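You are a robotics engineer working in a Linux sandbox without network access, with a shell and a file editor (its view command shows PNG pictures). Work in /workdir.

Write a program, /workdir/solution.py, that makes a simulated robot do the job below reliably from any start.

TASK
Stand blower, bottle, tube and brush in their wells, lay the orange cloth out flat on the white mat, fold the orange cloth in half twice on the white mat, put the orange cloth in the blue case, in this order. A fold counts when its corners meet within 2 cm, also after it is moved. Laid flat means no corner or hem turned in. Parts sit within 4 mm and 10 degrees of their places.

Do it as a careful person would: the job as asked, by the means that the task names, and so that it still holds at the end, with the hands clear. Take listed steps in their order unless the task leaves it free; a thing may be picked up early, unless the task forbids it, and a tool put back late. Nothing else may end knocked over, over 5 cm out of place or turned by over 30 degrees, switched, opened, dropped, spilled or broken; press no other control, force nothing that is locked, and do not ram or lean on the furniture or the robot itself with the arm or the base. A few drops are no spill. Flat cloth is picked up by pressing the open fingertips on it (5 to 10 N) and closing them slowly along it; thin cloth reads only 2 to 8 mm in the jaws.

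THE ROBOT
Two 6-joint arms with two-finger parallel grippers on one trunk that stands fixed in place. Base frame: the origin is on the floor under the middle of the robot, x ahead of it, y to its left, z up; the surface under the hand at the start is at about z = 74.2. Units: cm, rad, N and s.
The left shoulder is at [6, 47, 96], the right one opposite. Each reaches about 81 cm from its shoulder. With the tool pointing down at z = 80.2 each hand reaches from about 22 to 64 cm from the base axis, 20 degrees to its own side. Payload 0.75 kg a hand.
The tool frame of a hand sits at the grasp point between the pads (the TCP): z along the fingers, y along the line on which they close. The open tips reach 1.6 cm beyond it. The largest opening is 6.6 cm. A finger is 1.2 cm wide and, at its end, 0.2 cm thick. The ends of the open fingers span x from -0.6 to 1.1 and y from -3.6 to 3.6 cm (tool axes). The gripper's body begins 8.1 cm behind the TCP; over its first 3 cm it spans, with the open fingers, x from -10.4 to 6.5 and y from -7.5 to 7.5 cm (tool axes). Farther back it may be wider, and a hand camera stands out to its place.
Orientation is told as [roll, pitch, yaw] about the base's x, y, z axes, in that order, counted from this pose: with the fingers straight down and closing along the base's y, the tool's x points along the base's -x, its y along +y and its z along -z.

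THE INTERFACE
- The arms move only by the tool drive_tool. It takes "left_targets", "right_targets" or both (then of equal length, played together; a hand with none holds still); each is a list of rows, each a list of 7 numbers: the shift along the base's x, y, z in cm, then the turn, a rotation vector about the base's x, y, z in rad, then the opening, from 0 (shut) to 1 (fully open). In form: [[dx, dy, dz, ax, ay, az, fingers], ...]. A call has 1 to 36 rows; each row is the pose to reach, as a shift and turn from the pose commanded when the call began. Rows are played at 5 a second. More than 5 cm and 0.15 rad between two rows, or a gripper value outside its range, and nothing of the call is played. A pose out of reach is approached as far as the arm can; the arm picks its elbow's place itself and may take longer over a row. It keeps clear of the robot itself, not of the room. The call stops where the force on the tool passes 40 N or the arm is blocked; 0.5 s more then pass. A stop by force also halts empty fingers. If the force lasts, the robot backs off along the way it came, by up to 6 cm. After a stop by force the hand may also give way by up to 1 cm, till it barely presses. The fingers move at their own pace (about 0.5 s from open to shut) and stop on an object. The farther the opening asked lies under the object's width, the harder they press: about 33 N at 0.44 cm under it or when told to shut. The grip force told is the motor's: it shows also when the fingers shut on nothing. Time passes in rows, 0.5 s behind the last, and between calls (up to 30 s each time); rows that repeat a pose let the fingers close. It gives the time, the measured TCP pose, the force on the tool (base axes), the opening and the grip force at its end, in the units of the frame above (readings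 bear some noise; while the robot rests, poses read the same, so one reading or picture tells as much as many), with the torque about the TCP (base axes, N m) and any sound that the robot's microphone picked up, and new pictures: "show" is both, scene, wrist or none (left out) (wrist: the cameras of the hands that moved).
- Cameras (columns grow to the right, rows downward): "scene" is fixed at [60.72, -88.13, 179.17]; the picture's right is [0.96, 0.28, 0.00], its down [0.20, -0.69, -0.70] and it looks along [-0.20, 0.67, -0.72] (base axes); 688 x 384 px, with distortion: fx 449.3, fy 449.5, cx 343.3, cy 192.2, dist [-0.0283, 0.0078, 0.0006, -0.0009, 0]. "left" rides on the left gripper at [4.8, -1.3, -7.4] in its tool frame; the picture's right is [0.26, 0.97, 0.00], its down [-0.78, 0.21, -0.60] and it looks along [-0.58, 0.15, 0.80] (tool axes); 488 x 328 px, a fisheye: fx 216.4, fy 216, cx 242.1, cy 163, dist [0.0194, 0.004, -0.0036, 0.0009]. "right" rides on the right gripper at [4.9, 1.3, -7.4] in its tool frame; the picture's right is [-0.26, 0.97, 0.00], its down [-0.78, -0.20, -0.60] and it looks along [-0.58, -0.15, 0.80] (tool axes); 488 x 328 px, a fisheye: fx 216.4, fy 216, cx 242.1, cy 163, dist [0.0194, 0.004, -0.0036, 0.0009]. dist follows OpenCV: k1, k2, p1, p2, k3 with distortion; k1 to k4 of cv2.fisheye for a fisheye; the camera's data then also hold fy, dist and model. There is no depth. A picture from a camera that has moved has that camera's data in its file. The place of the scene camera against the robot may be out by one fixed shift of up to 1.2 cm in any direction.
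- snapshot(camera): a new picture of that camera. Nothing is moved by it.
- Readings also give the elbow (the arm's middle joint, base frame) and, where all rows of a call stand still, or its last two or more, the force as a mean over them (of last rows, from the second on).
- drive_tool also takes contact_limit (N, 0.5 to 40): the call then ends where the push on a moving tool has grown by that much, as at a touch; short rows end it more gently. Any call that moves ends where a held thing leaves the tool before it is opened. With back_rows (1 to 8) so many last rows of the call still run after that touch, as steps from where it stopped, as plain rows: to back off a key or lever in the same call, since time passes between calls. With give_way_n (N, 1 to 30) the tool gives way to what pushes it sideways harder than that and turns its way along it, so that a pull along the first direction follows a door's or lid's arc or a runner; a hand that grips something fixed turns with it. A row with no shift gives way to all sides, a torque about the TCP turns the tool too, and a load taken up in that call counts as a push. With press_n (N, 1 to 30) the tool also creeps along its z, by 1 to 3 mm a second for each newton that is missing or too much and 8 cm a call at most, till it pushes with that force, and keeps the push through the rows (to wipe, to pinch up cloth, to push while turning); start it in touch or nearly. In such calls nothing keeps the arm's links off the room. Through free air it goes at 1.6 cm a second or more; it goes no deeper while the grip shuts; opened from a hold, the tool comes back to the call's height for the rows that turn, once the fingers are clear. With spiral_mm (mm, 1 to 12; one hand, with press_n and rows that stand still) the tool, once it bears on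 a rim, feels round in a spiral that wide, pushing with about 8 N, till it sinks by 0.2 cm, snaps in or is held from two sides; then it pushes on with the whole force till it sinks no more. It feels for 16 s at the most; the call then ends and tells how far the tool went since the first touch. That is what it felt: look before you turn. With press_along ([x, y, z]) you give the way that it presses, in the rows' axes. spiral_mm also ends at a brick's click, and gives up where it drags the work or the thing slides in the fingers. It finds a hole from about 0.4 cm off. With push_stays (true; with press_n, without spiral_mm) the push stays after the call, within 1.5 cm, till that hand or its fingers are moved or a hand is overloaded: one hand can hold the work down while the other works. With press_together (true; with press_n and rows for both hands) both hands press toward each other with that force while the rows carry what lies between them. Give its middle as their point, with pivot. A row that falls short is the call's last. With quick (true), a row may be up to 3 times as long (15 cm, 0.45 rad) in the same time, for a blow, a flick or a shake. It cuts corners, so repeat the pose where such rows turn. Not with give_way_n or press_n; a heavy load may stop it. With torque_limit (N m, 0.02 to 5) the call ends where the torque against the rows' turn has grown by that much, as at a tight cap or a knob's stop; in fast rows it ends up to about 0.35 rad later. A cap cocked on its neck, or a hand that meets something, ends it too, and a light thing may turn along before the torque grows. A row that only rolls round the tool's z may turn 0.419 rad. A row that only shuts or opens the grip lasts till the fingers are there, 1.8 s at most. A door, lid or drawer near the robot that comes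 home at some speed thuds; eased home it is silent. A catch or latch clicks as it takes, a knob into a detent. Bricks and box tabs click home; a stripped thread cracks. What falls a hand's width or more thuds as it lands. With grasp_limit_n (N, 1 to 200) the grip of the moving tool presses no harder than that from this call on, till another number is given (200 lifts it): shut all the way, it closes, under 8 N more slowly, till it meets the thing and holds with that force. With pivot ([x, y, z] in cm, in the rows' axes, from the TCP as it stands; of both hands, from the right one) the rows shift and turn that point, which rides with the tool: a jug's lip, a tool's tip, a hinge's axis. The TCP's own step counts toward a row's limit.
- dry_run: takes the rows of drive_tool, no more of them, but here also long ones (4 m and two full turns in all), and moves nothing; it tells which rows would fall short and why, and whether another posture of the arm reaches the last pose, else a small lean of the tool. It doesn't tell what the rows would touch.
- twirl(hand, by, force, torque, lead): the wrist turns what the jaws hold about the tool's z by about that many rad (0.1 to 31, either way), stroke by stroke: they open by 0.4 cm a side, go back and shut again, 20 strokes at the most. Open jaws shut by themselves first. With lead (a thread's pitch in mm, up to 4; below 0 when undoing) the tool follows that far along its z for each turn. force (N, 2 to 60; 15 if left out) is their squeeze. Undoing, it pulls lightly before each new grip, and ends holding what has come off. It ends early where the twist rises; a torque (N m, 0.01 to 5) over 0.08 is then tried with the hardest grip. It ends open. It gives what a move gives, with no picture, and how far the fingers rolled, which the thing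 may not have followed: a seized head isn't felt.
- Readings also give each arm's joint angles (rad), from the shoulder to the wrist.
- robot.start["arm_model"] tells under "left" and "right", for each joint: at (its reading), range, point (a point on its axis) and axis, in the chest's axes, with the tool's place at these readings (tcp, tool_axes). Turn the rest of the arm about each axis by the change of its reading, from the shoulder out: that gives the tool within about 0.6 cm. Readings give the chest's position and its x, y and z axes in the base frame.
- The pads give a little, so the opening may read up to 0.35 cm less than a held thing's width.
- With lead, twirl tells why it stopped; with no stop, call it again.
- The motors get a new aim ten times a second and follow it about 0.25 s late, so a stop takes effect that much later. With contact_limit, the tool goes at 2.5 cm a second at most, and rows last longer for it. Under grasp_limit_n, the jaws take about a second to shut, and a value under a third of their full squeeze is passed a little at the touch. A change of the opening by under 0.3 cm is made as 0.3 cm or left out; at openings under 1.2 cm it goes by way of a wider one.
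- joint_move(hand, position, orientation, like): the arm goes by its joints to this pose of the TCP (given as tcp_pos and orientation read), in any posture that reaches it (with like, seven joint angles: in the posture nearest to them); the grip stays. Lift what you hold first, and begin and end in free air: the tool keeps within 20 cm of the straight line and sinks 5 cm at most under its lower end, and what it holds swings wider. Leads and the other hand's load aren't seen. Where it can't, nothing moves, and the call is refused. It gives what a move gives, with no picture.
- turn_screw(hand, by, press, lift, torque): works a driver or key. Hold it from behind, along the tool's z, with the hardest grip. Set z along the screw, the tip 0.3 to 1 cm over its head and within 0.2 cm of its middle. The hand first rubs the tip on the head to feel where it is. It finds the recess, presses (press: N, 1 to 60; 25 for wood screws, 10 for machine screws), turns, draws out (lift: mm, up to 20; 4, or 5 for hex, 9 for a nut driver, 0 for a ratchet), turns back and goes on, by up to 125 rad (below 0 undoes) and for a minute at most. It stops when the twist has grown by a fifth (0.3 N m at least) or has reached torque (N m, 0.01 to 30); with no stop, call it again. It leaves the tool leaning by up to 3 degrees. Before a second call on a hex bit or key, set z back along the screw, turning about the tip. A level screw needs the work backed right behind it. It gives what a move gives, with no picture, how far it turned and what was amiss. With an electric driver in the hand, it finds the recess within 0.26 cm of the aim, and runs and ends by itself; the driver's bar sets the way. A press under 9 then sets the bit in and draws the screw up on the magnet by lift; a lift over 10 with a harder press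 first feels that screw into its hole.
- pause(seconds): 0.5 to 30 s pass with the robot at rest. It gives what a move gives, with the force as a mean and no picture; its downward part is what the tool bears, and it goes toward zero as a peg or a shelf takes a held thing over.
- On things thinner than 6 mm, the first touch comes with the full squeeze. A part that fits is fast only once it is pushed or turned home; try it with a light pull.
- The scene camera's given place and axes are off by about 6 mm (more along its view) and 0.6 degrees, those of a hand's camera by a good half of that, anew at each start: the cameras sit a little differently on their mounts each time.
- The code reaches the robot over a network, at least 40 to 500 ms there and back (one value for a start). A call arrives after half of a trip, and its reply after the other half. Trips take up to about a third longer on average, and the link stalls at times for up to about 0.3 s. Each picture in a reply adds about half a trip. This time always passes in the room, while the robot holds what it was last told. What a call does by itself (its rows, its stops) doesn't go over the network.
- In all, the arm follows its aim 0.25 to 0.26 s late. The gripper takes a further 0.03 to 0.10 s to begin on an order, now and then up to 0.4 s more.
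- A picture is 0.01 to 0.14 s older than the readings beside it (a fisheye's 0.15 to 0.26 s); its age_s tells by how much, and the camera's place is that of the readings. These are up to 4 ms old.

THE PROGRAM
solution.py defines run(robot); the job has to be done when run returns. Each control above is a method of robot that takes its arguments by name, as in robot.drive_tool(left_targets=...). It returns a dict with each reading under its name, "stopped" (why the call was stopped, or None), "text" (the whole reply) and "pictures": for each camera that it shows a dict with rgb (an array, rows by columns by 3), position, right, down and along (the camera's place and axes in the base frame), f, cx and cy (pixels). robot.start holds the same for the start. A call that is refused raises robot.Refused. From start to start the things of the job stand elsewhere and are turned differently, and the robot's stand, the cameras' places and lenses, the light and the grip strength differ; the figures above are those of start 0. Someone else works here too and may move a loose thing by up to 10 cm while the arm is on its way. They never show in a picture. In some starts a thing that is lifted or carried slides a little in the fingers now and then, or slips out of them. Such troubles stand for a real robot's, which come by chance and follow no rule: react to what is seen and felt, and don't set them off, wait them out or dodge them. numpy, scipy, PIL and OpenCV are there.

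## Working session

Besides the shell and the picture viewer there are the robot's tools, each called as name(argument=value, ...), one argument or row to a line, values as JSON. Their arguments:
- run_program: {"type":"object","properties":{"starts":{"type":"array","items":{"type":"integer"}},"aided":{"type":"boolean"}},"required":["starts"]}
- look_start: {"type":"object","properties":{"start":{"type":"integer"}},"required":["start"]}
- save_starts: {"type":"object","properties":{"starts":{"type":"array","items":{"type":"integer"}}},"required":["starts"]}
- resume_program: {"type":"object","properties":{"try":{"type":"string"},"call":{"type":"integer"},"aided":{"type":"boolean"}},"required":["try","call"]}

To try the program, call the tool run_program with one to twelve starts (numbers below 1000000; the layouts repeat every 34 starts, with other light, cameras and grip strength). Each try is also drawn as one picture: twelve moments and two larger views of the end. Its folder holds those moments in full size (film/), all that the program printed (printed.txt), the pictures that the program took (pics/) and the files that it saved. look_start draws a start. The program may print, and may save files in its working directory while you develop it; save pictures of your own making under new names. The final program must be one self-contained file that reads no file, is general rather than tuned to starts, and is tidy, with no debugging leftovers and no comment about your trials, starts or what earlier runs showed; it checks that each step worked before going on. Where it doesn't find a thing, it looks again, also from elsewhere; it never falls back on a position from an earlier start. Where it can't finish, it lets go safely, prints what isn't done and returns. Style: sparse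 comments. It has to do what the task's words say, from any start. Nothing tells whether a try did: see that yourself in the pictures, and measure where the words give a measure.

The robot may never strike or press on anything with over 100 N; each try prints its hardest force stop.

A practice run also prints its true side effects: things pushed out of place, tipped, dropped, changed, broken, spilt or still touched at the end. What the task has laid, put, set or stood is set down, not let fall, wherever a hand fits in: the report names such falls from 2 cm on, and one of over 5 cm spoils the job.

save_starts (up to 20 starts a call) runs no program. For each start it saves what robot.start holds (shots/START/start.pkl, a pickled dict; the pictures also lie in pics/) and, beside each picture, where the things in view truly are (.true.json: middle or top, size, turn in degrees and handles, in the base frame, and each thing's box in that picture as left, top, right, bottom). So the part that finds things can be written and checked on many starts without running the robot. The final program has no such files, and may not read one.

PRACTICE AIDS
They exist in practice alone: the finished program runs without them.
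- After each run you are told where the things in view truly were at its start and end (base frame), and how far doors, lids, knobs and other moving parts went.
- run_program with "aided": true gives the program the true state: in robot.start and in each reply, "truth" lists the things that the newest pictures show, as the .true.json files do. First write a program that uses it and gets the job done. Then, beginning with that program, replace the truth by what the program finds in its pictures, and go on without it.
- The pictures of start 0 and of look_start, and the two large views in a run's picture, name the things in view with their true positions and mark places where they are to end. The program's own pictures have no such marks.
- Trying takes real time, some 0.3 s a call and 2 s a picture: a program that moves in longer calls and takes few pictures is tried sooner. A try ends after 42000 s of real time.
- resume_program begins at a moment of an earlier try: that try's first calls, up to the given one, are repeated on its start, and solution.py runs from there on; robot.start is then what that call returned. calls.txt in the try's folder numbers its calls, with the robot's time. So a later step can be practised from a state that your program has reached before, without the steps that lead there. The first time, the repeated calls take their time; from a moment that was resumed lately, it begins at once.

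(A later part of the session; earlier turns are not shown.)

```bash
cd /workdir; ls; cat build.sh show.sh; cat src/a_core.py
```

```text
build.sh
cal1.pkl
cal1.py
cal13.pkl
cal2.py
cam0.py
dev.py
e1.py
e10.py
e2.py
e3.py
e4.py
e5.py
e6.py
e7.py
e8.py
e9.py
kin0.py
lib.py
pics
runs
shots
show.sh
solution.py
src
start0
t.py
v
#!/bin/bash
# usage: build.sh [experiment.py]
cd /workdir
if [ -n "$1" ]; then cat src/[a-y]_*.py dev.py "$1" > solution.py; else cat src/[a-z]_*.py > solution.py; fi
cat src/[a-y]_*.py dev.py > lib.py
python3 -c "import ast;ast.parse(open('solution.py').read())"
cd /workdir; d=$(ls -d runs/* | tail -1); echo $d; cat $d/log.txt; cp $d/sheet.png v/a.png; tail -1 $d/calls.txt
"""Packs a cleaning kit: four items into their wells, then a cloth, spread and folded twice, into the case."""
import copy

import cv2
import numpy as np
from scipy import ndimage, optimize
from scipy.spatial.transform import Rotation

TABLE_Z, MAT_Z = 74.0, 74.2
MAT_HALF = 19.5
UP = np.array([0.0, 0.0, 1.0])
TOOL_DOWN = np.diag([-1.0, 1.0, -1.0])
JOINTS = [0, 1, 3, 4, 5, 6]
FULL_OPEN = 6.6
HAND_LENGTH, EASY_REACH = 21.6, 57.5
TIP = np.array([0.26, 0.0, 1.6])


class Trouble(Exception):
    """A step that cannot be done."""


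class OutOfReach(Trouble):
    pass


# ---------------------------------------------------------------- geometry

def rot(vector):
    return cv2.Rodrigues(np.asarray(vector, float))[0]


def rotvec(matrix):
    return Rotation.from_matrix(matrix).as_rotvec()


def orthonormal(matrix):
    u, _, v = np.linalg.svd(np.asarray(matrix, float))
    return u @ v


def norm(v):
    return np.linalg.norm(v, axis=-1)


def unit(v):
    v = np.asarray(v, float)
    return v / (norm(v)[..., None] + 1e-12)


def at_height(xy, z):
    xy = np.asarray(xy, float)
    return np.concatenate([xy[..., :2], np.broadcast_to(z, xy.shape[:-1])[..., None]], -1)


def heading(angle):
    return np.array([np.cos(angle), np.sin(angle), 0.0])


def bearing(v):
    return np.arctan2(v[1], v[0])


def wrap(angle, period=2 * np.pi):
    return (angle + period / 2) % period - period / 2


def attitude(yaw, tilt=0.0, roll=0.0):
    """Fingers down, swung by tilt towards the bearing yaw, then rolled about their own axis."""
    return rot(UP * yaw) @ rot([0, -tilt, 0]) @ rot(UP * roll) @ TOOL_DOWN


def sample(image, uv):
    uv = np.asarray(uv, np.float32)
    flat = uv.reshape(-1, 1, 2) if uv.ndim != 3 else uv
    out = cv2.remap(image, flat, None, cv2.INTER_LINEAR, borderValue=(np.nan,) * 4)
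    return out.reshape(uv.shape[:-1] + image.shape[2:])


def peak(profile, score=None):
    """Sub-sample place and height of each row's maximum."""
    score = np.nan_to_num(profile if score is None else score)
    rows = np.arange(len(profile))
    j = np.clip(score.argmax(1), 1, profile.shape[1] - 2)
    a, b, c = (np.nan_to_num(profile[rows, j + k]) for k in (-1, 0, 1))
    shift = np.clip(0.5 * (a - c) / np.minimum(a - 2 * b + c, -1e-6), -1, 1)
    return j + shift, np.where((b >= a) & (b >= c), score[rows, j], 0)


# ---------------------------------------------------------------- cameras

class View:
    """A picture with the pose of its camera."""

    def __init__(self, picture):
        self.rgb = picture["rgb"]
        self.p = np.array(picture["position"], float)
        self.R = orthonormal(np.array([picture["right"], picture["down"], picture["along"]]).T)
        self.f = np.array([picture["f"], picture.get("fy", picture["f"])])
        self.c = np.array([picture["cx"], picture["cy"]])
        self.dist = np.r_[picture.get("dist", []), np.zeros(5)]
        self.fisheye = picture.get("model") == "fisheye"
        self.white = np.ones(3)

    def placed(self, p, R):
        view = copy.copy(self)
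        view.p, view.R = p, R
        return view

    def project(self, points):
        X = (np.asarray(points, float) - self.p) @ self.R
        k = self.dist
        if self.fisheye:
            r = np.hypot(X[..., 0], X[..., 1]) + 1e-9
            t = np.minimum(np.arctan2(r, X[..., 2]), 1.6)
            bent = t * (1 + t**2 * (k[0] + t**2 * (k[1] + t**2 * (k[2] + t**2 * k[3]))))
            return X[..., :2] * (bent / r)[..., None] * self.f + self.c
        depth = np.maximum(X[..., 2], 1.0)
        x, y = np.clip(X[..., 0] / depth, -2, 2), np.clip(X[..., 1] / depth, -2, 2)
        r2 = x * x + y * y
        s = 1 + r2 * (k[0] + r2 * (k[1] + r2 * k[4]))
        return np.stack([x * s + 2 * k[2] * x * y + k[3] * (r2 + 2 * x * x),
                         y * s + k[2] * (r2 + 2 * y * y) + 2 * k[3] * x * y], -1) * self.f + self.c

    def rays(self, uv):
        m = (np.asarray(uv, float) - self.c) / self.f
        k = self.dist
        if self.fisheye:
            t = r = norm(m) + 1e-9
            for _ in range(5):
                t = r / (1 + t**2 * (k[0] + t**2 * (k[1] + t**2 * (k[2] + t**2 * k[3]))))
            return np.concatenate([m * (np.sin(t) / r)[..., None], np.cos(t)[..., None]], -1) @ self.R.T
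        x, y = m[..., 0], m[..., 1]
        for _ in range(5):
            r2 = x * x + y * y
            s = 1 + r2 * (k[0] + r2 * (k[1] + r2 * k[4]))
            x, y = ((m[..., 0] - 2 * k[2] * x * y - k[3] * (r2 + 2 * x * x)) / s,
                    (m[..., 1] - k[2] * (r2 + 2 * y * y) - 2 * k[3] * x * y) / s)
        return unit(np.stack([x, y, np.ones_like(x)], -1)) @ self.R.T

    def on_plane(self, uv, z):
        ray = self.rays(uv)
        return self.p + ray * ((z - self.p[2]) / np.minimum(ray[..., 2], -1e-3))[..., None]

    def colours(self, blur=0.7):
        return cv2.GaussianBlur(self.rgb.astype(np.float32), (0, 0), blur) / self.white.astype(np.float32)

    def across(self, points, tangents, reach):
        """Pixel strips that cross an outline from its left to its right."""
        uv = self.project(points)
        t = unit(self.project(points + 0.02 * unit(tangents)) - uv)
        normal = np.c_[-t[:, 1], t[:, 0]]
        steps = np.arange(-reach, reach + 0.1, 0.5)
        return uv, normal, steps, uv[:, None] + normal[:, None] * steps[None, :, None]


def greenness(rgb):
    return (rgb[..., 1] - rgb[..., 0]) / (rgb.sum(-1) + 20)


class Grid:
    """A top view of a level plane; rows run along x and columns along y."""

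    def __init__(self, centre, half, step):
        half = np.broadcast_to(half, 2)
        self.step = step
        self.origin = np.asarray(centre[:2], float) - half
        self.shape = tuple(int(round(2 * h / step)) + 1 for h in half)
        self.xy = self.origin + step * np.stack(np.indices(self.shape), -1)

    def draw(self, view, image, z):
        return sample(image, view.project(at_height(self.xy, z)))

    def cell(self, xy):
        return (np.asarray(xy)[..., :2] - self.origin) / self.step


# ---------------------------------------------------------------- the mat as a landmark

class Mat:
    def __init__(self, centre, yaw):
        self.centre, self.yaw = at_height(centre, MAT_Z), yaw
        self.R = rot(UP * yaw)
        along = np.arange(-17, 17.1)
        sides = [heading(yaw + k * np.pi / 2) for k in range(4)]
        self.edge = np.vstack([self.centre + MAT_HALF * n + np.outer(along, np.cross(n, UP)) for n in sides])
        self.tangent = np.repeat([np.cross(n, UP) for n in sides], len(along), 0)

    def point(self, x, y, z=0.0):
        return self.centre + self.R @ np.array([x, y, z], float)

    def local(self, points):
        return (at_height(points, MAT_Z) - self.centre) @ self.R[:, :2]

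    @classmethod
    def find(cls, views):
        """The best match of a white square in a green surround, or None."""
        grid = Grid((48, 0), (50, 60), 0.5)
        evidence = np.zeros((2,) + grid.shape, np.float32)
        for view in views:
            top = np.nan_to_num(grid.draw(view, view.colours(), MAT_Z))
            green = (greenness(top) > 0.075) & (top[..., 1] > top[..., 2])
            white = ~green & (top.min(-1) > 0.7 * top.max(-1)) & (top.min(-1) > 0.62 * np.percentile(top.min(-1), 95))
            evidence += np.array([white, green]) * (1.0 if view.fisheye else 2.0)
        offsets = Grid((0, 0), 30, 0.5).xy
        best = (0.0, None, None)
        for yaw in np.radians(np.arange(-44, 46, 2)):
            reach = np.abs(offsets @ rot(UP * yaw)[:2, :2]).max(-1)
            inner = ((reach > MAT_HALF - 4) & (reach < MAT_HALF)).astype(np.float32)
            outer = ((reach > MAT_HALF) & (reach < MAT_HALF + 3)).astype(np.float32)
            sums = [cv2.filter2D(evidence[0] - evidence[1], -1, k / k.sum(), borderType=cv2.BORDER_CONSTANT)
                    for k in (inner, -outer)]
            score = np.minimum(sums[0], -sums[1]) + 0.5 * (sums[0] - sums[1])
            i = np.unravel_index(score.argmax(), score.shape)
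            if score[i] > best[0]:
                best = (score[i], grid.xy[i], yaw)
        return cls(best[1], best[2]) if best[0] > 0.5 else None

    def edges_in(self, view, reach):
        """Edge points of the mat, the pixels where they show, and the edge normals there."""
        uv, normal, steps, strips = view.across(self.edge, self.tangent, reach + 4)
        rgb = sample(view.colours(), strips)
        red, green = rgb[..., 0], greenness(rgb)
        fits = ((green[:, :-12] - green[:, 12:] > 0.05) & (green[:, :-12] > 0.07) & (np.abs(green[:, 12:]) < 0.07)
                & (red[:, 12:] > 1.5 * red[:, :-12]) & (red[:, :-12] > 15) & (rgb[:, :-12, 1] > rgb[:, :-12, 2]))
        rise = red[:, 8:-4] - red[:, 4:-8]
        j, height = peak(rise, np.where(fits, rise, 0))
        found = height > 8
        return self.edge[found], (uv + normal * (steps[6] + 0.5 * j)[:, None])[found], normal[found]

    def white_in(self, view):
        inside = self.centre + 0.85 * (self.edge - self.centre)
        rgb = sample(view.rgb.astype(np.float32), view.project(inside))
        rgb = rgb[(rgb.min(-1) > 70) & (rgb.min(-1) > 0.7 * rgb.max(-1)) & (rgb.max(-1) < 250)]
        return rgb / rgb.mean(-1, keepdims=True)


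def finger_outline():
    """Points and tangents on the outline of the open fingertips, in tool axes."""
    runs = (([-0.22, 3.33, 1.59], [0.74, 3.33, 1.59], np.linspace(0.25, 0.75, 6), -1),
            ([-0.22, 3.33, 1.59], [-0.574, 3.425, 0.59], np.linspace(0.3, 3, 10), 1),
            ([0.74, 3.586, 1.59], [0.947, 4.005, 0.59], np.linspace(0.3, 2.5, 10), -1))
    points, tangents = [], []
    for side in (-1, 1):
        for a, b, steps, sense in runs:
            a, b = np.multiply(a, [1, side, 1]), np.multiply(b, [1, side, 1])
            points += [a + (b - a) * t for t in steps]
            tangents += [(b - a) * sense * side] * len(steps)
    return np.array(points), np.array(tangents)


# ---------------------------------------------------------------- one arm

class Arm:
    """Kinematics, calibration and motion of one arm. Poses are true TCP poses unless named nominal."""

    # joint zeros, base shift, base tilt, link lengths, camera shift, camera turn, tool shift
    PRIOR = np.r_[0.04, 0.015, 0.015, [0.04] * 3, 2.0, 2.0, 0.6, [0.01] * 2, [0.2] * 2, [0.5] * 3, [0.006] * 3, [0.05] * 3]
    FRICTION = np.array([2.5, 17.5, 8.0, 2.0, 4.5, 3.0]) / 1000

    def __init__(self, rig, name):
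        self.rig, self.name = rig, name
        self.side = 1 if name == "left" else -1
        start = rig.reading
        model = start["arm_model"][name]
        chest, axes = np.array(start["chest position"]), orthonormal(np.array(start["chest axes"]).T)
        self.q0 = np.array(model["at"])[JOINTS]
        self.limits = np.array(model["range"])[JOINTS]
        self.points = chest + np.array(model["point"])[JOINTS] @ axes.T
        self.axes = unit(np.array(model["axis"])[JOINTS]) @ axes.T
        self.p0, self.R0 = chest + axes @ model["tcp"], axes @ orthonormal(np.array(model["tool_axes"]).T)
        self.shoulder = self.points[1]
        self.errors = np.zeros(len(self.PRIOR))
        self.play = np.zeros(6)
        self.grip = 1.0
        self.white = np.ones(3)
        self.mount = None
        self.sightings = []
        self.finger_edges = None

    # -- model

    @property
    def q(self):
        return np.array(self.rig.reading[self.name + "_joint angles"])[JOINTS]

    @property
    def opening(self):
        return self.rig.reading[self.name + "_opening"]

    @property
    def pose(self):
        return self.forward(self.q)[:2]

    @property
    def tip(self):
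        p, R = self.pose
        return p + R @ TIP

    @property
    def slope(self):
        return self.pose[1][2, 1]

    @property
    def force(self):
        return np.array(self.rig.reading[self.name + "_contact_force"])

    def forward(self, q, errors=None):
        """TCP, tool axes, and the points and axes of the joints."""
        e = self.errors if errors is None else errors
        R = rot([e[9], e[10], 0])
        t = self.shoulder - R @ self.shoulder + e[6:9]
        points, axes = np.empty((6, 3)), np.empty((6, 3))
        for i in range(6):
            if i in (2, 3):
                t = t + R @ unit(self.points[i] - self.points[i - 1]) * e[9 + i]
            points[i], axes[i] = R @ self.points[i] + t, R @ self.axes[i]
            R = R @ rot(self.axes[i] * (q[i] + e[i] - self.q0[i]))
            t = points[i] - R @ self.points[i]
        return R @ (self.p0 + self.R0 @ e[19:22]) + t, R @ self.R0, points, axes

    def nominal(self, q):
        return self.forward(q, np.zeros_like(self.errors))[:2]

    def inverse(self, p, R, q=None):
        """Joint readings for a pose, well inside the joints' ranges, or None."""
        if q is None:
            yaw = bearing(p - 20 * R[:, 2] - self.shoulder)
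            roll = rotvec(attitude(yaw).T @ R)[2]
            q = np.array([-self.side * yaw, 0.3, 1.3, 0, 1.2, roll * np.sign(self.axes[5] @ self.R0[:, 2])])
        low, high = self.limits[:, 0] + 0.08, self.limits[:, 1] - 0.08
        low[2] = 0.45
        for _ in range(25):
            now, turn, points, axes = self.forward(q)
            miss = np.r_[p - now, 20 * rotvec(R @ turn.T)]
            if np.abs(miss).max() < 0.005:
                return q
            J = np.vstack([np.cross(axes, now - points).T, 20 * axes.T])
            step = np.linalg.solve(J.T @ J + 0.05 * np.eye(6), J.T @ miss)
            q = np.clip(q + step * min(1, 0.5 / np.abs(step).max()), low, high)
        return None

    def leaning(self, tip, closing, leans):
        """The first of these leans (level vectors, rad) that leaves the arm an easy reach, else the best."""
        tilts = norm(leans)[:, None]
        along = unit(leans) * np.sin(tilts) - UP * np.cos(tilts)
        reach = norm(tip - HAND_LENGTH * along - self.shoulder - self.errors[6:9])
        best = np.argmin(np.maximum(reach, EASY_REACH))
        z = along[best]
        y = unit(np.cross(z, heading(closing + np.pi / 2)))
        R = np.array([np.cross(y, z), y, z]).T
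        return (tip - R @ TIP, R), reach[best]

    def hand(self, tip, closing, lean=np.zeros(3)):
        """A pose with the fingertips at tip and tool y along the bearing closing, leaning out as far as the reach needs."""
        outward = heading(bearing(tip - self.shoulder))
        return self.leaning(tip, closing, lean + np.outer(np.linspace(0, 1.3, 200), outward))[0]

    def level_hand(self, tip, closing, lean=np.zeros(3)):
        """As hand, but with both fingertips at one height; None where no such pose reaches."""
        across = heading(closing + np.pi / 2)
        outward = across * np.sign(across @ (tip - self.shoulder))
        pose, reach = self.leaning(tip, closing, np.outer(np.arange(lean @ outward, 0.76, 0.02), outward))
        return pose if reach < EASY_REACH + 0.8 else None

    def camera(self, p, R, errors=None):
        e = self.errors if errors is None else errors
        return p + R @ (self.mount[0] + e[13:16]), R @ rot(e[16:19]) @ self.mount[1]

    def view(self, reading):
        view = View(reading["pictures"][self.name])
        view.q = np.array(reading[self.name + "_joint angles"])[JOINTS]
        view.opening = reading[self.name + "_opening"]
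        view.white = self.white
        p, R = self.nominal(view.q)
        if self.mount is None:
            self.mount = R.T @ (view.p - p), R.T @ view.R
        # the camera's given place is finer than the joint readings
        _, _, points, axes = self.forward(view.q, np.zeros_like(self.errors))
        J = np.vstack([np.cross(axes, view.p - points).T, 20 * axes.T])
        miss = np.r_[view.p - p - R @ self.mount[0], 20 * rotvec(view.R @ (R @ self.mount[1]).T)]
        view.q = view.q + np.linalg.solve(J.T @ J + 25 * np.eye(6), J.T @ miss)
        return self.corrected(view)

    def corrected(self, view, errors=None):
        tool = self.forward(view.q, errors)[:2]
        view = view.placed(*self.camera(*tool, errors))
        view.tool = tool
        return view

    # -- calibration

    def fit(self, scale):
        def misses(e):
            parts = [e / self.PRIOR * scale]
            for view, (points, pixels, normal) in self.sightings:
                parts.append(0.5 * ((self.corrected(view, e).project(points) - pixels) * normal).sum(1))
            if self.finger_edges:
                view, points, pixels, normal = self.finger_edges
                seen = view.placed(*self.camera(np.zeros(3), np.eye(3), e)).project(points)
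                parts.append(0.7 * ((seen - pixels) * normal).sum(1))
            return np.concatenate(parts)

        for _ in range(3):
            r = misses(self.errors)
            J = np.array([misses(self.errors + d) - r for d in np.diag(self.PRIOR * 0.01)]).T / 0.01
            weight = 1 / (1 + (r / scale) ** 2)
            weight[:len(self.PRIOR)] = 1
            self.errors = self.errors - self.PRIOR * np.linalg.solve(J.T * weight @ J, J.T * weight @ r)
        return np.median(np.abs(r[len(self.PRIOR):])) * 2

    def calibrate(self, views, mat):
        """Fits the arm's errors to the mat's edges and the outline of the fingers; gives the miss in pixels."""
        backdrop = np.percentile([view.rgb.mean(-1) for view in views], 80, axis=0).astype(np.float32)
        backdrop = cv2.GaussianBlur(backdrop, (0, 0), 0.7)
        outline, tangents = finger_outline()
        for reach in (45, 25, 12, 5, 3):
            self.sightings = [(view, mat.edges_in(self.corrected(view), reach)) for view in views]
            if reach < 30:
                in_hand = views[0].placed(*self.camera(np.zeros(3), np.eye(3)))
                uv, normal, steps, strips = in_hand.across(outline, tangents, reach + 1)
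                grey = sample(backdrop, strips)
                j, height = peak(grey[:, 4:] - grey[:, :-4])
                found = height > 8
                pixels = uv + normal * (steps[2] + 0.5 * j)[:, None]
                self.finger_edges = views[0], outline[found], pixels[found], normal[found]
            miss = self.fit(reach / 10)
        whites = np.vstack([mat.white_in(self.corrected(view)) for view in views])
        if len(whites) > 20:
            self.white = np.median(whites, 0)
        return miss if sum(len(s[1][0]) for s in self.sightings) > 150 else np.inf

    # -- motion

    def lead(self, q, play):
        """How far the joints must be told past q to get there against sag and friction."""
        _, _, points, _ = self.forward(q)
        arm = norm((0.45 * points[2] + 0.55 * points[5] - self.shoulder)[:2])
        return q + self.FRICTION * play - np.array([0, 0.0006 * arm, 0, 0, 0, 0])

    def rows(self, poses, grips, gain=1.0):
        """Rows of drive_tool that take the true tool through these poses."""
        q, play = self.q, self.play
        p0, R0 = self.nominal(self.lead(q, play))
        rows, last = [], np.zeros(6)
        for (p, R), grip in zip(poses, grips):
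            ahead = self.inverse(p, R, q)
            if ahead is None:
                raise OutOfReach(f"the {self.name} hand cannot reach {np.round(p)}")
            play = np.clip(play + (ahead - q) / np.maximum(0.15 * self.FRICTION, 0.001), -1, 1)
            q = ahead
            p, R = self.nominal(self.lead(q, self.play + gain * (play - self.play)))
            step = np.r_[p - p0, rotvec(R @ R0.T)] - last
            last = last + step / max(1, norm(step[:3]) / 4.9, norm(step[3:]) / 0.145)
            rows.append([*map(float, last), float(grip)])
        return rows, self.play + gain * (play - self.play)


class Rig:
    """The robot: both arms, their cameras and the scene camera."""

    def __init__(self, robot):
        self.robot = robot
        self.reading = robot.start
        self.left, self.right = Arm(self, "left"), Arm(self, "right")
        self.arms = self.left, self.right
        self.scene_pose = None
        self.scene_white = np.ones(3)

    def call(self, tool, **arguments):
        try:
            reply = getattr(self.robot, tool)(**arguments)
        except self.robot.Refused as refusal:
            raise Trouble(f"{tool} was refused: {refusal}") from refusal
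        self.reading = {**self.reading, **reply}
        return reply

    def look(self, arm):
        return arm.view({**self.reading, **self.call("snapshot", camera=arm.name)})

    def scene(self, reply=None):
        view = View((reply or self.call("snapshot", camera="scene"))["pictures"]["scene"])
        view.white = self.scene_white
        return view.placed(*self.scene_pose) if self.scene_pose else view

    def follow(self, paths, grips=None, rest=1, gain=1.0, **options):
        """Plays equally long lists of poses, one for each arm; gives the reason for a stop, if any."""
        grips = grips or {}
        paths = {arm: list(path) + [path[-1]] * rest for arm, path in paths.items()}
        count = len(next(iter(paths.values())))
        openings = {arm: np.r_[np.linspace(arm.grip, grips.get(arm, arm.grip), count - rest + 1)[1:],
                               [grips.get(arm, arm.grip)] * rest] for arm in paths}
        for arm, path in paths.items():
            if count > 36:
                arm.rows(path, openings[arm])
        for part in np.array_split(np.arange(count), -(-count // 36)):
            plans = {arm: arm.rows([path[i] for i in part], openings[arm][part], gain) for arm, path in paths.items()}
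            reply = self.call("drive_tool", **{arm.name + "_targets": plan[0] for arm, plan in plans.items()}, **options)
            for arm, (_, play) in plans.items():
                arm.play, arm.grip = play, openings[arm][part[-1]]
            if reply["stopped"]:
                return reply["stopped"]
        return None

    def move(self, routes, grips=None, step=2.5, rest=1, **options):
        """Moves each arm along straight lines through its list of poses, all in step."""
        routes = {arm: [arm.pose] + list(route) for arm, route in routes.items()}
        paths = {arm: [] for arm in routes}
        for leg in range(len(next(iter(routes.values()))) - 1):
            legs = {arm: (route[leg], route[leg + 1]) for arm, route in routes.items()}
            count = max(max(norm(b[0] - a[0]) / step, norm(rotvec(b[1] @ a[1].T)) / min(0.09, 0.06 * step))
                        for a, b in legs.values())
            for arm, (a, b) in legs.items():
                turn = rotvec(b[1] @ a[1].T)
                paths[arm] += [(a[0] + s * (b[0] - a[0]), rot(s * turn) @ a[1])
                               for s in np.linspace(0, 1, int(count) + 2)[1:]]
        return self.follow(paths, grips, rest, **options)

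    def trace(self, routes, grips=None, step=2.0, rest=1, leans=None, **options):
        """Moves the fingertips through lists of (point, bearing of closing), all in step."""
        nodes, leans = {}, {**dict.fromkeys(routes, np.zeros(3)), **(leans or {})}
        for arm, route in routes.items():
            closing = route[0][1] + wrap(bearing(arm.pose[1][:, 1]) - route[0][1])
            nodes[arm] = np.array([[*arm.tip, closing]] + [[*point, angle] for point, angle in route])
        misfit = {arm: rotvec(arm.pose[1] @ arm.hand(n[0, :3], n[0, 3], leans[arm])[1].T) for arm, n in nodes.items()}
        rows = np.max([np.maximum(norm(np.diff(n[:, :3], axis=0)) / step, np.abs(np.diff(n[:, 3])) / 0.09)
                       for n in nodes.values()], axis=0)
        rows[0] = max(rows[0], max(norm(m) for m in misfit.values()) / 0.08, 1)
        marks = np.r_[0, np.cumsum(rows)]
        times = np.linspace(0, marks[-1], int(marks[-1]) + 2)[1:]
        paths = {arm: [] for arm in routes}
        for arm, n in nodes.items():
            for time in times:
                node = np.array([np.interp(time, marks, column) for column in n.T])
                R = rot(misfit[arm] * max(0, 1 - time / marks[1])) @ arm.hand(node[:3], node[3], leans[arm])[1]
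                paths[arm].append((node[:3] - R @ TIP, R))
        return self.follow(paths, grips, rest, **options)

    def go(self, arm, *poses, grip=None, **options):
        return self.move({arm: poses}, None if grip is None else {arm: grip}, **options)

    def settle(self, goals, tolerance=0.12, tries=4):
        """Corrects what friction left of a move."""
        for _ in range(tries):
            off = {arm: [goal] for arm, goal in goals.items() if norm(goal[0] - arm.pose[0]) > tolerance}
            if not off:
                return
            before = {arm: arm.q for arm in off}
            self.follow(off, gain=0.85)
            for arm, q in before.items():
                arm.play = np.where(np.abs(arm.q - q) > 0.0015, np.sign(arm.q - q), 0.9 * arm.play)

    def fingers(self, grips, rows=2, **options):
        """Sets the openings and leaves the arms as they are."""
        targets = {arm.name + "_targets": [[0.0] * 6 + [float(g)] for g in np.r_[np.linspace(arm.grip, grip, rows + 1)[1:], grip]]
                   for arm, grip in grips.items()}
        for arm, grip in grips.items():
            arm.grip = grip
        return self.call("drive_tool", **targets, **options)
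```

```bash
cd /workdir; cat src/b_survey.py src/d_cloth.py; cat dev.py
```

```text
# ---------------------------------------------------------------- getting to know the workplace

class Cell(Rig):
    """The robot in its workplace, with everything measured against the mat."""

    def __init__(self, robot):
        super().__init__(robot)
        self.mat = None

    def home(self, arm):
        p = arm.shoulder + np.array([25.0, -9.0 * arm.side, 6.0])
        return p, attitude(bearing(p - arm.shoulder))

    def park(self, *arms):
        routes = {}
        for arm in arms:
            p, R = arm.pose
            routes[arm] = [(at_height(p, max(p[2], 92.0)), R), self.home(arm)]
        self.move(routes, step=3.5)

    def radial(self, arm, p, tilt=0.0, roll=0.0):
        return np.asarray(p, float), attitude(bearing(p - arm.shoulder), tilt, roll)

    def find_mat(self):
        start = self.robot.start
        views = [self.scene(start)] + [arm.view(start) for arm in self.arms]
        for lean in (0.0, 0.3, None):
            self.mat = Mat.find(views)
            if self.mat:
                return
            if lean is None:
                raise Trouble("the white mat is not to be seen")
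            for arm in self.arms:
                self.go(arm, (self.home(arm)[0] + 6 * UP, attitude(-arm.side * (0.9 - 2 * lean), lean)))
                views.append(self.look(arm))
            views.append(self.scene())

    def calibration_views(self, arm, plan):
        views = []
        for reach, turn, z, tilt, roll in plan:
            yaw = bearing(self.mat.centre - arm.shoulder) + arm.side * turn
            pose = at_height(arm.shoulder + reach * heading(yaw), z), attitude(yaw, tilt, arm.side * roll)
            try:
                self.go(arm, pose, step=3.5, rest=2)
            except OutOfReach:
                continue
            views.append(self.look(arm))
        return views

    def calibrate(self):
        self.find_mat()
        plans = ([(32, 0.0, 101, 0.05, 0.0), (40, 0.45, 101, -0.25, -1.1), (50, 0.35, 99, 0.0, -1.0), (50, 0.0, 100, -0.3, 0.0),
                  (47, -0.2, 96, 0.0, 0.9), (40, -0.15, 94, 0.4, 0.6), (46, 0.0, 108, 0.35, -0.4)],
                 [(36, 0.2, 104, 0.0, -0.4), (52, 0.1, 97, -0.2, -0.5), (44, -0.1, 99, 0.1, 0.5), (36, -0.1, 96, 0.2, 0.2)])
        self.park(*self.arms)
        for arm in self.arms:
            views = []
            for plan in plans:
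                views += self.calibration_views(arm, plan)
                if views and arm.calibrate(views, self.mat) < 0.45:
                    break
            else:
                raise Trouble(f"the {arm.name} camera does not make out the mat")
            if arm is self.left:
                self.mat = Mat(self.mat.centre[:2] - arm.errors[6:8], self.mat.yaw)
                arm.errors[6:8] = 0
                arm.calibrate(views, self.mat)
            self.park(arm)
        self.calibrate_scene()

    def calibrate_scene(self):
        given = self.scene()
        prior = np.r_[[1.5] * 3, [0.015] * 3]
        x = np.zeros(6)

        def moved(x):
            return given.placed(given.p + x[:3], rot(x[3:]) @ given.R)

        for reach in (14, 6, 3):
            points, pixels, normal = self.mat.edges_in(moved(x), reach)
            x = optimize.least_squares(
                lambda x: np.r_[((moved(x).project(points) - pixels) * normal).sum(1), 0.5 * x / prior],
                x, x_scale=prior, loss="soft_l1", f_scale=reach / 8).x
        view = moved(x)
        self.scene_pose = view.p, view.R
        whites = self.mat.white_in(view)
        if len(whites) > 20:
            self.scene_white = np.median(whites, 0)


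# ---------------------------------------------------------------- handling cloth

class ClothHands(Cell):
    press, squeeze = 4, 12

    def bear_down(self, rows, **options):
        """Plays rows of (shift, opening) while the fingertips press on the table."""
        targets = {arm.name + "_targets": [[*map(float, shift), 0.0, 0.0, 0.0, float(grip)] for shift, grip in steps]
                   for arm, steps in rows.items()}
        self.call("drive_tool", **targets, press_n=self.press, press_along=[0, 0, -1], **options)
        for arm, steps in rows.items():
            arm.grip = steps[-1][1]

    def touch_down(self, places, width, leans=None):
        """Presses the open fingertips, both bearing alike, on places given as (point, bearing of closing)."""
        poses = {arm: arm.level_hand(at_height(point, MAT_Z), closing, (leans or {}).get(arm, np.zeros(3)))
                 for arm, (point, closing) in places.items()}
        if None in poses.values():
            raise OutOfReach("the cloth lies too far out")
        tips = {arm: p + R @ TIP for arm, (p, R) in poses.items()}
        axes = {arm: R for arm, (_, R) in poses.items()}
        for attempt in range(3):
            def above(arm, height):
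                return tips[arm] + height * UP - axes[arm] @ TIP, axes[arm]

            self.move({arm: [above(arm, 3.0 if attempt else 5.0)] for arm in places}, dict.fromkeys(places, width / FULL_OPEN), step=3)
            self.move({arm: [above(arm, 0.5)] for arm in places}, step=1.2)
            for _ in range(5):
                before = {arm: arm.tip[2] for arm in places}
                self.bear_down({arm: [(np.zeros(3), arm.grip)] * 4 for arm in places})
                if all(before[arm] - arm.tip[2] < 0.04 or arm.force[2] > self.press + 1.5 for arm in places):
                    break
            miss = {arm: (arm.tip - at_height(places[arm][0], arm.tip[2])) for arm in places}
            log("  down", *[np.r_[miss[a][:2], slope(a), a.tip[2], a.force[2]] for a in places])
            if all(abs(arm.slope) < 0.011 and norm(miss[arm]) < 0.4 for arm in places):
                return
            for arm in places:
                tips[arm] = tips[arm] - 0.8 * miss[arm]
                axes[arm] = rot(0.8 * arm.slope * np.cross(UP, axes[arm][:, 1])) @ axes[arm]

    def pinch(self, places, width, leans=None):
        self.touch_down(places, width, leans)
        self.bear_down({arm: [(np.zeros(3), arm.grip * s) for s in np.r_[np.linspace(1, 0, 7)[1:], 0]] for arm in places},
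                       grasp_limit_n=self.squeeze)
        log("  pinched", [(a.opening, self.reading[a.name + "_grasp_force"]) for a in places], self.reading["t"], ct(self))
        return all(arm.opening > 0.07 for arm in places)


import pickle, time, os, glob
np.set_printoptions(suppress=True, linewidth=200, precision=2)
def state_of(c):
    d={k:v for k,v in c.__dict__.items() if k not in ('robot','left','right','arms','reading')}
    a=[{k:v for k,v in arm.__dict__.items() if k not in ('rig','sightings','finger_edges')} for arm in c.arms]
    return d,a,{k:v for k,v in c.reading.items() if k!='pictures'}
class U(pickle.Unpickler):
    def find_class(self,m,n):
        return globals()[n] if n in globals() and isinstance(globals()[n],type) else super().find_class(m,n)
def plain(o):
    if isinstance(o,dict): return {k:plain(v) for k,v in o.items()}
    if isinstance(o,(list,tuple)): return type(o)(plain(v) for v in o)
    if type(o).__module__==__name__: return {'__cls':type(o).__name__,**plain(o.__dict__)}
    return o
def unplain(o):
    if isinstance(o,dict):
        d={k:unplain(v) for k,v in o.items()}
        if '__cls' in d:
            x=object.__new__(globals()[d.pop('__cls')]); x.__dict__.update(d); return x
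        return d
    if isinstance(o,(list,tuple)): return type(o)(unplain(v) for v in o)
    return o
def dump(o,name): pickle.dump(plain(o),open(name+'.pkl','wb'))
def load(name): return unplain(pickle.load(open(name if name.endswith('.pkl') else name+'.pkl','rb')))
def checkpoint(c,name):
    dump(state_of(c),name); print('CHECKPOINT',name,'t',c.reading['t'],flush=True)
def restore(cls,robot,name):
    d,a,rd=load(name)
    c=object.__new__(cls); c.__dict__.update(d); c.robot=robot
    c.reading={**rd,**(robot.start if robot else {})}
    c.arms=[]
    for x in a:
        arm=object.__new__(Arm); arm.__dict__.update(x); arm.rig=c; arm.sightings=[]; arm.finger_edges=None; c.arms.append(arm)
    c.arms=tuple(c.arms); c.left,c.right=c.arms
    return c
def truth(c,name):
    return next((t for t in c.reading.get('truth',[]) if name in t['name']),None)
def sheet(ims,name,cols=3,scale=1):
    ims=[np.nan_to_num(i).clip(0,255).astype(np.uint8) for i in ims]
    ims=[cv2.cvtColor(i,8) if i.ndim==2 else i for i in ims]
    H=max(i.shape[0] for i in ims); W=max(i.shape[1] for i in ims)
    ims=[cv2.copyMakeBorder(i,0,H-i.shape[0],0,W-i.shape[1],0) for i in ims]
    while len(ims)%cols: ims.append(ims[0]*0)
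    im=np.vstack([np.hstack(ims[i:i+cols]) for i in range(0,len(ims),cols)])
    if scale!=1: im=cv2.resize(im,None,fx=scale,fy=scale,interpolation=cv2.INTER_AREA if scale<1 else cv2.INTER_CUBIC)
    cv2.imwrite(name,im[:,:,::-1])
def log(*a):
    print(*a,file=open('log.txt','a'),flush=True)
def ct(c):
    t=truth(c,'cloth')
    return t and f"own {t['own_corners']} open {t['lies_open']} top {t['top_z']}"
class Exp:
    def __init__(s,robot,name):
        s.c=c=restore(Job if 'Job' in globals() else ClothHands,robot,name); s.ims=[]; s.t=time.time()
        for a in c.arms: a.grip=1.0 if a.opening>6.3 else 0.0 if a.opening<1 else a.opening/6.6
    def snap(s,*a,tag=''):
        c=s.c
        for x in a:
            v=c.scene() if x is None else c.look(x); im=v.rgb
            if x is None:
                u=v.project(c.mat.point(0,0,12)).astype(int); x0=int(np.clip(u[0]-122,0,688-244)); y0=int(np.clip(u[1]-82,0,384-164))
                im=cv2.resize(im[y0:y0+164,x0:x0+244],None,fx=2,fy=2,interpolation=cv2.INTER_CUBIC)
            im=im.copy(); cv2.putText(im,f'{len(s.ims)} {tag}',(5,20),0,.6,(255,255,0),2); s.ims.append(im)
        log(len(s.ims)-1,tag,c.reading['t'],round(time.time()-s.t),ct(c),c.left.opening,c.right.opening)
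        sheet(s.ims,'sheet.png',4,.8)
        return v
    def own(s): return np.array(truth(s.c,'cloth')['own_corners'])
def pinch(c,goals,width=4.0,force=4,z=MAT_Z,hover=6,rows=6):
    def at(a,h):
        p,R=goals[a]; return at_height(p,z+h)-R@TIP,R
    c.move({a:[at(a,hover)] for a in goals},{a:width/6.6 for a in goals})
    c.move({a:[at(a,0.8)] for a in goals},step=1.5); c.settle({a:at(a,0.8) for a in goals},.2,1)
    for a in goals:
        for k in range(4):
            z0=a.tip[2]
            r=c.call('drive_tool',**{a.name+'_targets':[[0]*6+[a.grip]]*5},press_n=force,press_along=[0,0,-1])
            log('  pressed',a.tip,r[a.name+'_contact_force'],r['stopped'],r['t'])
            if z0-a.tip[2]<0.08 and k or a.tip[2]<z+.35: break
        r=c.call('drive_tool',**{a.name+'_targets':[[0]*6+[float(g)] for g in np.r_[np.linspace(a.grip,0,rows+1)[1:],0]]},press_n=force,press_along=[0,0,-1])
        a.grip=0; a.play[1:3]=1
        log('  closed',a.tip,r[a.name+'_contact_force'],r['stopped'],a.opening,r['t'],ct(c))
def held(c,x,z,half,turn,y=0):
    # turn: +45deg = far corner bisector, 0 = along x, -45deg = near corner bisector
    return {a:(c.mat.point(x,y+a.side*half,z),(0 if a.side>0 else np.pi)+a.side*turn) for a in c.arms}
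def run2(c,*ws,**k): return c.trace({a:[w[a] for w in ws] for a in c.arms},**k)
def forces(c): return c.reading['left_contact_force'],c.reading['right_contact_force']
def lay(e,near=-15.5):
    c=e.c; L,R=c.arms
    c.move({a:[(a.pose[0]+6*UP,a.pose[1])] for a in c.arms})
    h=min(10,norm(L.tip-R.tip)/2)
    run2(c,held(c,-2,22,h,.2),held(c,0,33,9.5,0))
    run2(c,held(c,0,33,10.7,0),step=.4)
    r=run2(c,held(c,0,33,16,0),contact_limit=5,step=.4)
    d=norm(L.tip-R.tip); log('stretch',r,d,forces(c)); h=d/2-.5
    run2(c,held(c,6,33,h,0)); e.snap(None); log(forces(c))
    r=run2(c,held(c,near+30,30,h,0),held(c,near+27,25.5,h,0),held(c,near+14,13,h,-.2),held(c,near+3,3,h,-.7),held(c,near,.8,h,-.78),step=2)
    log(r,forces(c),L.tip,R.tip); e.snap(None,L,R)
    c.fingers({L:.3,R:.3},3); e.snap(L,R)
    run2(c,held(c,near-3,.8,h+3,-.78),held(c,near-3,8,h+3,-.78),step=1)
    c.move({a:[(c.mat.point(-10,a.side*14,24),attitude(-a.side*.9,-.1))] for a in c.arms},{L:1,R:1}); e.snap(None,L,R)
def reach_pinch(c,a,p,yaw):
    for t in np.arange(0,.9,.1):
        A=attitude(yaw,t)
        if a.inverse(at_height(p,MAT_Z-.5)-A@TIP+1.5*heading(yaw),A) is not None: log('tilt',t); return p,A
def pinch2(c,goals,force=4,z=MAT_Z,rows=7,keep=1.0):
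    # goals: arm -> (outer finger point, outward bearing, closing bearing, width)
    def at(a,h):
        p,out,cl,w=goals[a]; return at_height(p-keep*w/2*heading(out),z+h),cl
    def pose(a,h):
        p,cl=at(a,h); yaw=cl-np.pi/2
        for t in np.arange(0,.9,.05):
            A=attitude(yaw,t); wr=at(a,0)[0]-A@TIP-20*A[:,2]
            if norm(wr-a.shoulder)<EASY_REACH: break
        return p-A@TIP,A
    c.move({a:[pose(a,6)] for a in goals},{a:goals[a][3]/6.6 for a in goals})
    c.move({a:[pose(a,0.8)] for a in goals},step=1.5); c.settle({a:pose(a,0.8) for a in goals},.15,2)
    log(' aim',[a.tip-at(a,.8)[0] for a in goals])
    for k in range(4):
        z0={a:a.tip[2] for a in goals}
        r=c.call('drive_tool',**{a.name+'_targets':[[0]*6+[a.grip]]*5 for a in goals},press_n=force,press_along=[0,0,-1])
        log('  pressed',[a.tip-at(a,0)[0] for a in goals],forces(c),r['stopped'],r['t'])
        if all(z0[a]-a.tip[2]<0.08 and k or a.tip[2]<z+.35 for a in goals): break
    r=c.call('drive_tool',**{a.name+'_targets':[[*map(float,-keep*s*goals[a][3]/2*heading(goals[a][1])),0,0,0,float(a.grip*(1-s))] for s in np.r_[np.linspace(0,1,rows+1)[1:],1]] for a in goals},press_n=force,press_along=[0,0,-1])
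    for a in goals: a.grip=0; a.play[1:3]=1
    log('  closed',[a.tip for a in goals],forces(c),r['stopped'],[a.opening for a in goals],r['t'],ct(c))
def overview(e,tag=''):
    c=e.c
    c.move({a:[(c.mat.point(-10,a.side*15,24),attitude(-a.side*.9,-.1))] for a in c.arms},{a:1 for a in c.arms}); e.snap(None,*c.arms,tag=tag)
def slope(a): return np.degrees(a.pose[1][2,1])
def press(c,arms,rows,force):
    return c.call('drive_tool',**{a.name+'_targets':rows[a] for a in arms},press_n=force,press_along=[0,0,-1])
def pinch3(c,a,p,cl,w,force=4,bias=0,fix=True,rows=7):
    def pose(h):
        A=attitude(cl-np.pi/2); A=rot(A[:,0]*-np.radians(bias))@A; return at_height(p,MAT_Z+h)-A@TIP,A
    c.go(a,pose(4),grip=w/6.6); c.go(a,pose(.8),step=1.5); s=[slope(a)]
    for k in range(4):
        z0=a.tip[2]; press(c,[a],{a:[[0]*6+[a.grip]]*4},force); s.append(slope(a))
        if z0-a.tip[2]<0.08 and k or a.tip[2]<MAT_Z+.35: break
    for k in range(3 if fix else 0):
        if abs(slope(a)-bias)<.25: break
        R=a.pose[1]; turn=R[:,0]*np.radians(slope(a)-bias)*np.sign(-R[2,2]); shift=R@TIP-rot(turn)@R@TIP
        press(c,[a],{a:[[*map(float,shift),*map(float,turn),a.grip]]*3},force); s.append(slope(a))
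    o0=np.array(truth(c,'cloth')['own_corners']); t0=c.reading['t']; z=a.tip[2]; f=c.reading[a.name+'_contact_force']; tq=c.reading[a.name+'_torque']
    r=press(c,[a],{a:[[0]*6+[float(a.grip*(1-s))] for s in np.r_[np.linspace(0,1,rows+1)[1:],1]]},force); a.grip=0; a.play[1:3]=1
    o1=np.array(truth(c,'cloth')['own_corners'])
    log(a.name,'w',w,'F',force,'slopes',np.array(s),round(slope(a),2),'z',round(z,2),f,tq,'OPEN',a.opening,'dt',round(r['t']-t0,1),'moved',((o1-o0)@heading(cl)))
def unpinch(c,a,w,force=3):
    press(c,[a],{a:[[0]*6+[float(w/6.6*s)] for s in np.r_[np.linspace(0,1,5)[1:],1]]},force); a.grip=w/6.6
    c.go(a,(a.pose[0]+4*UP,a.pose[1]))
```

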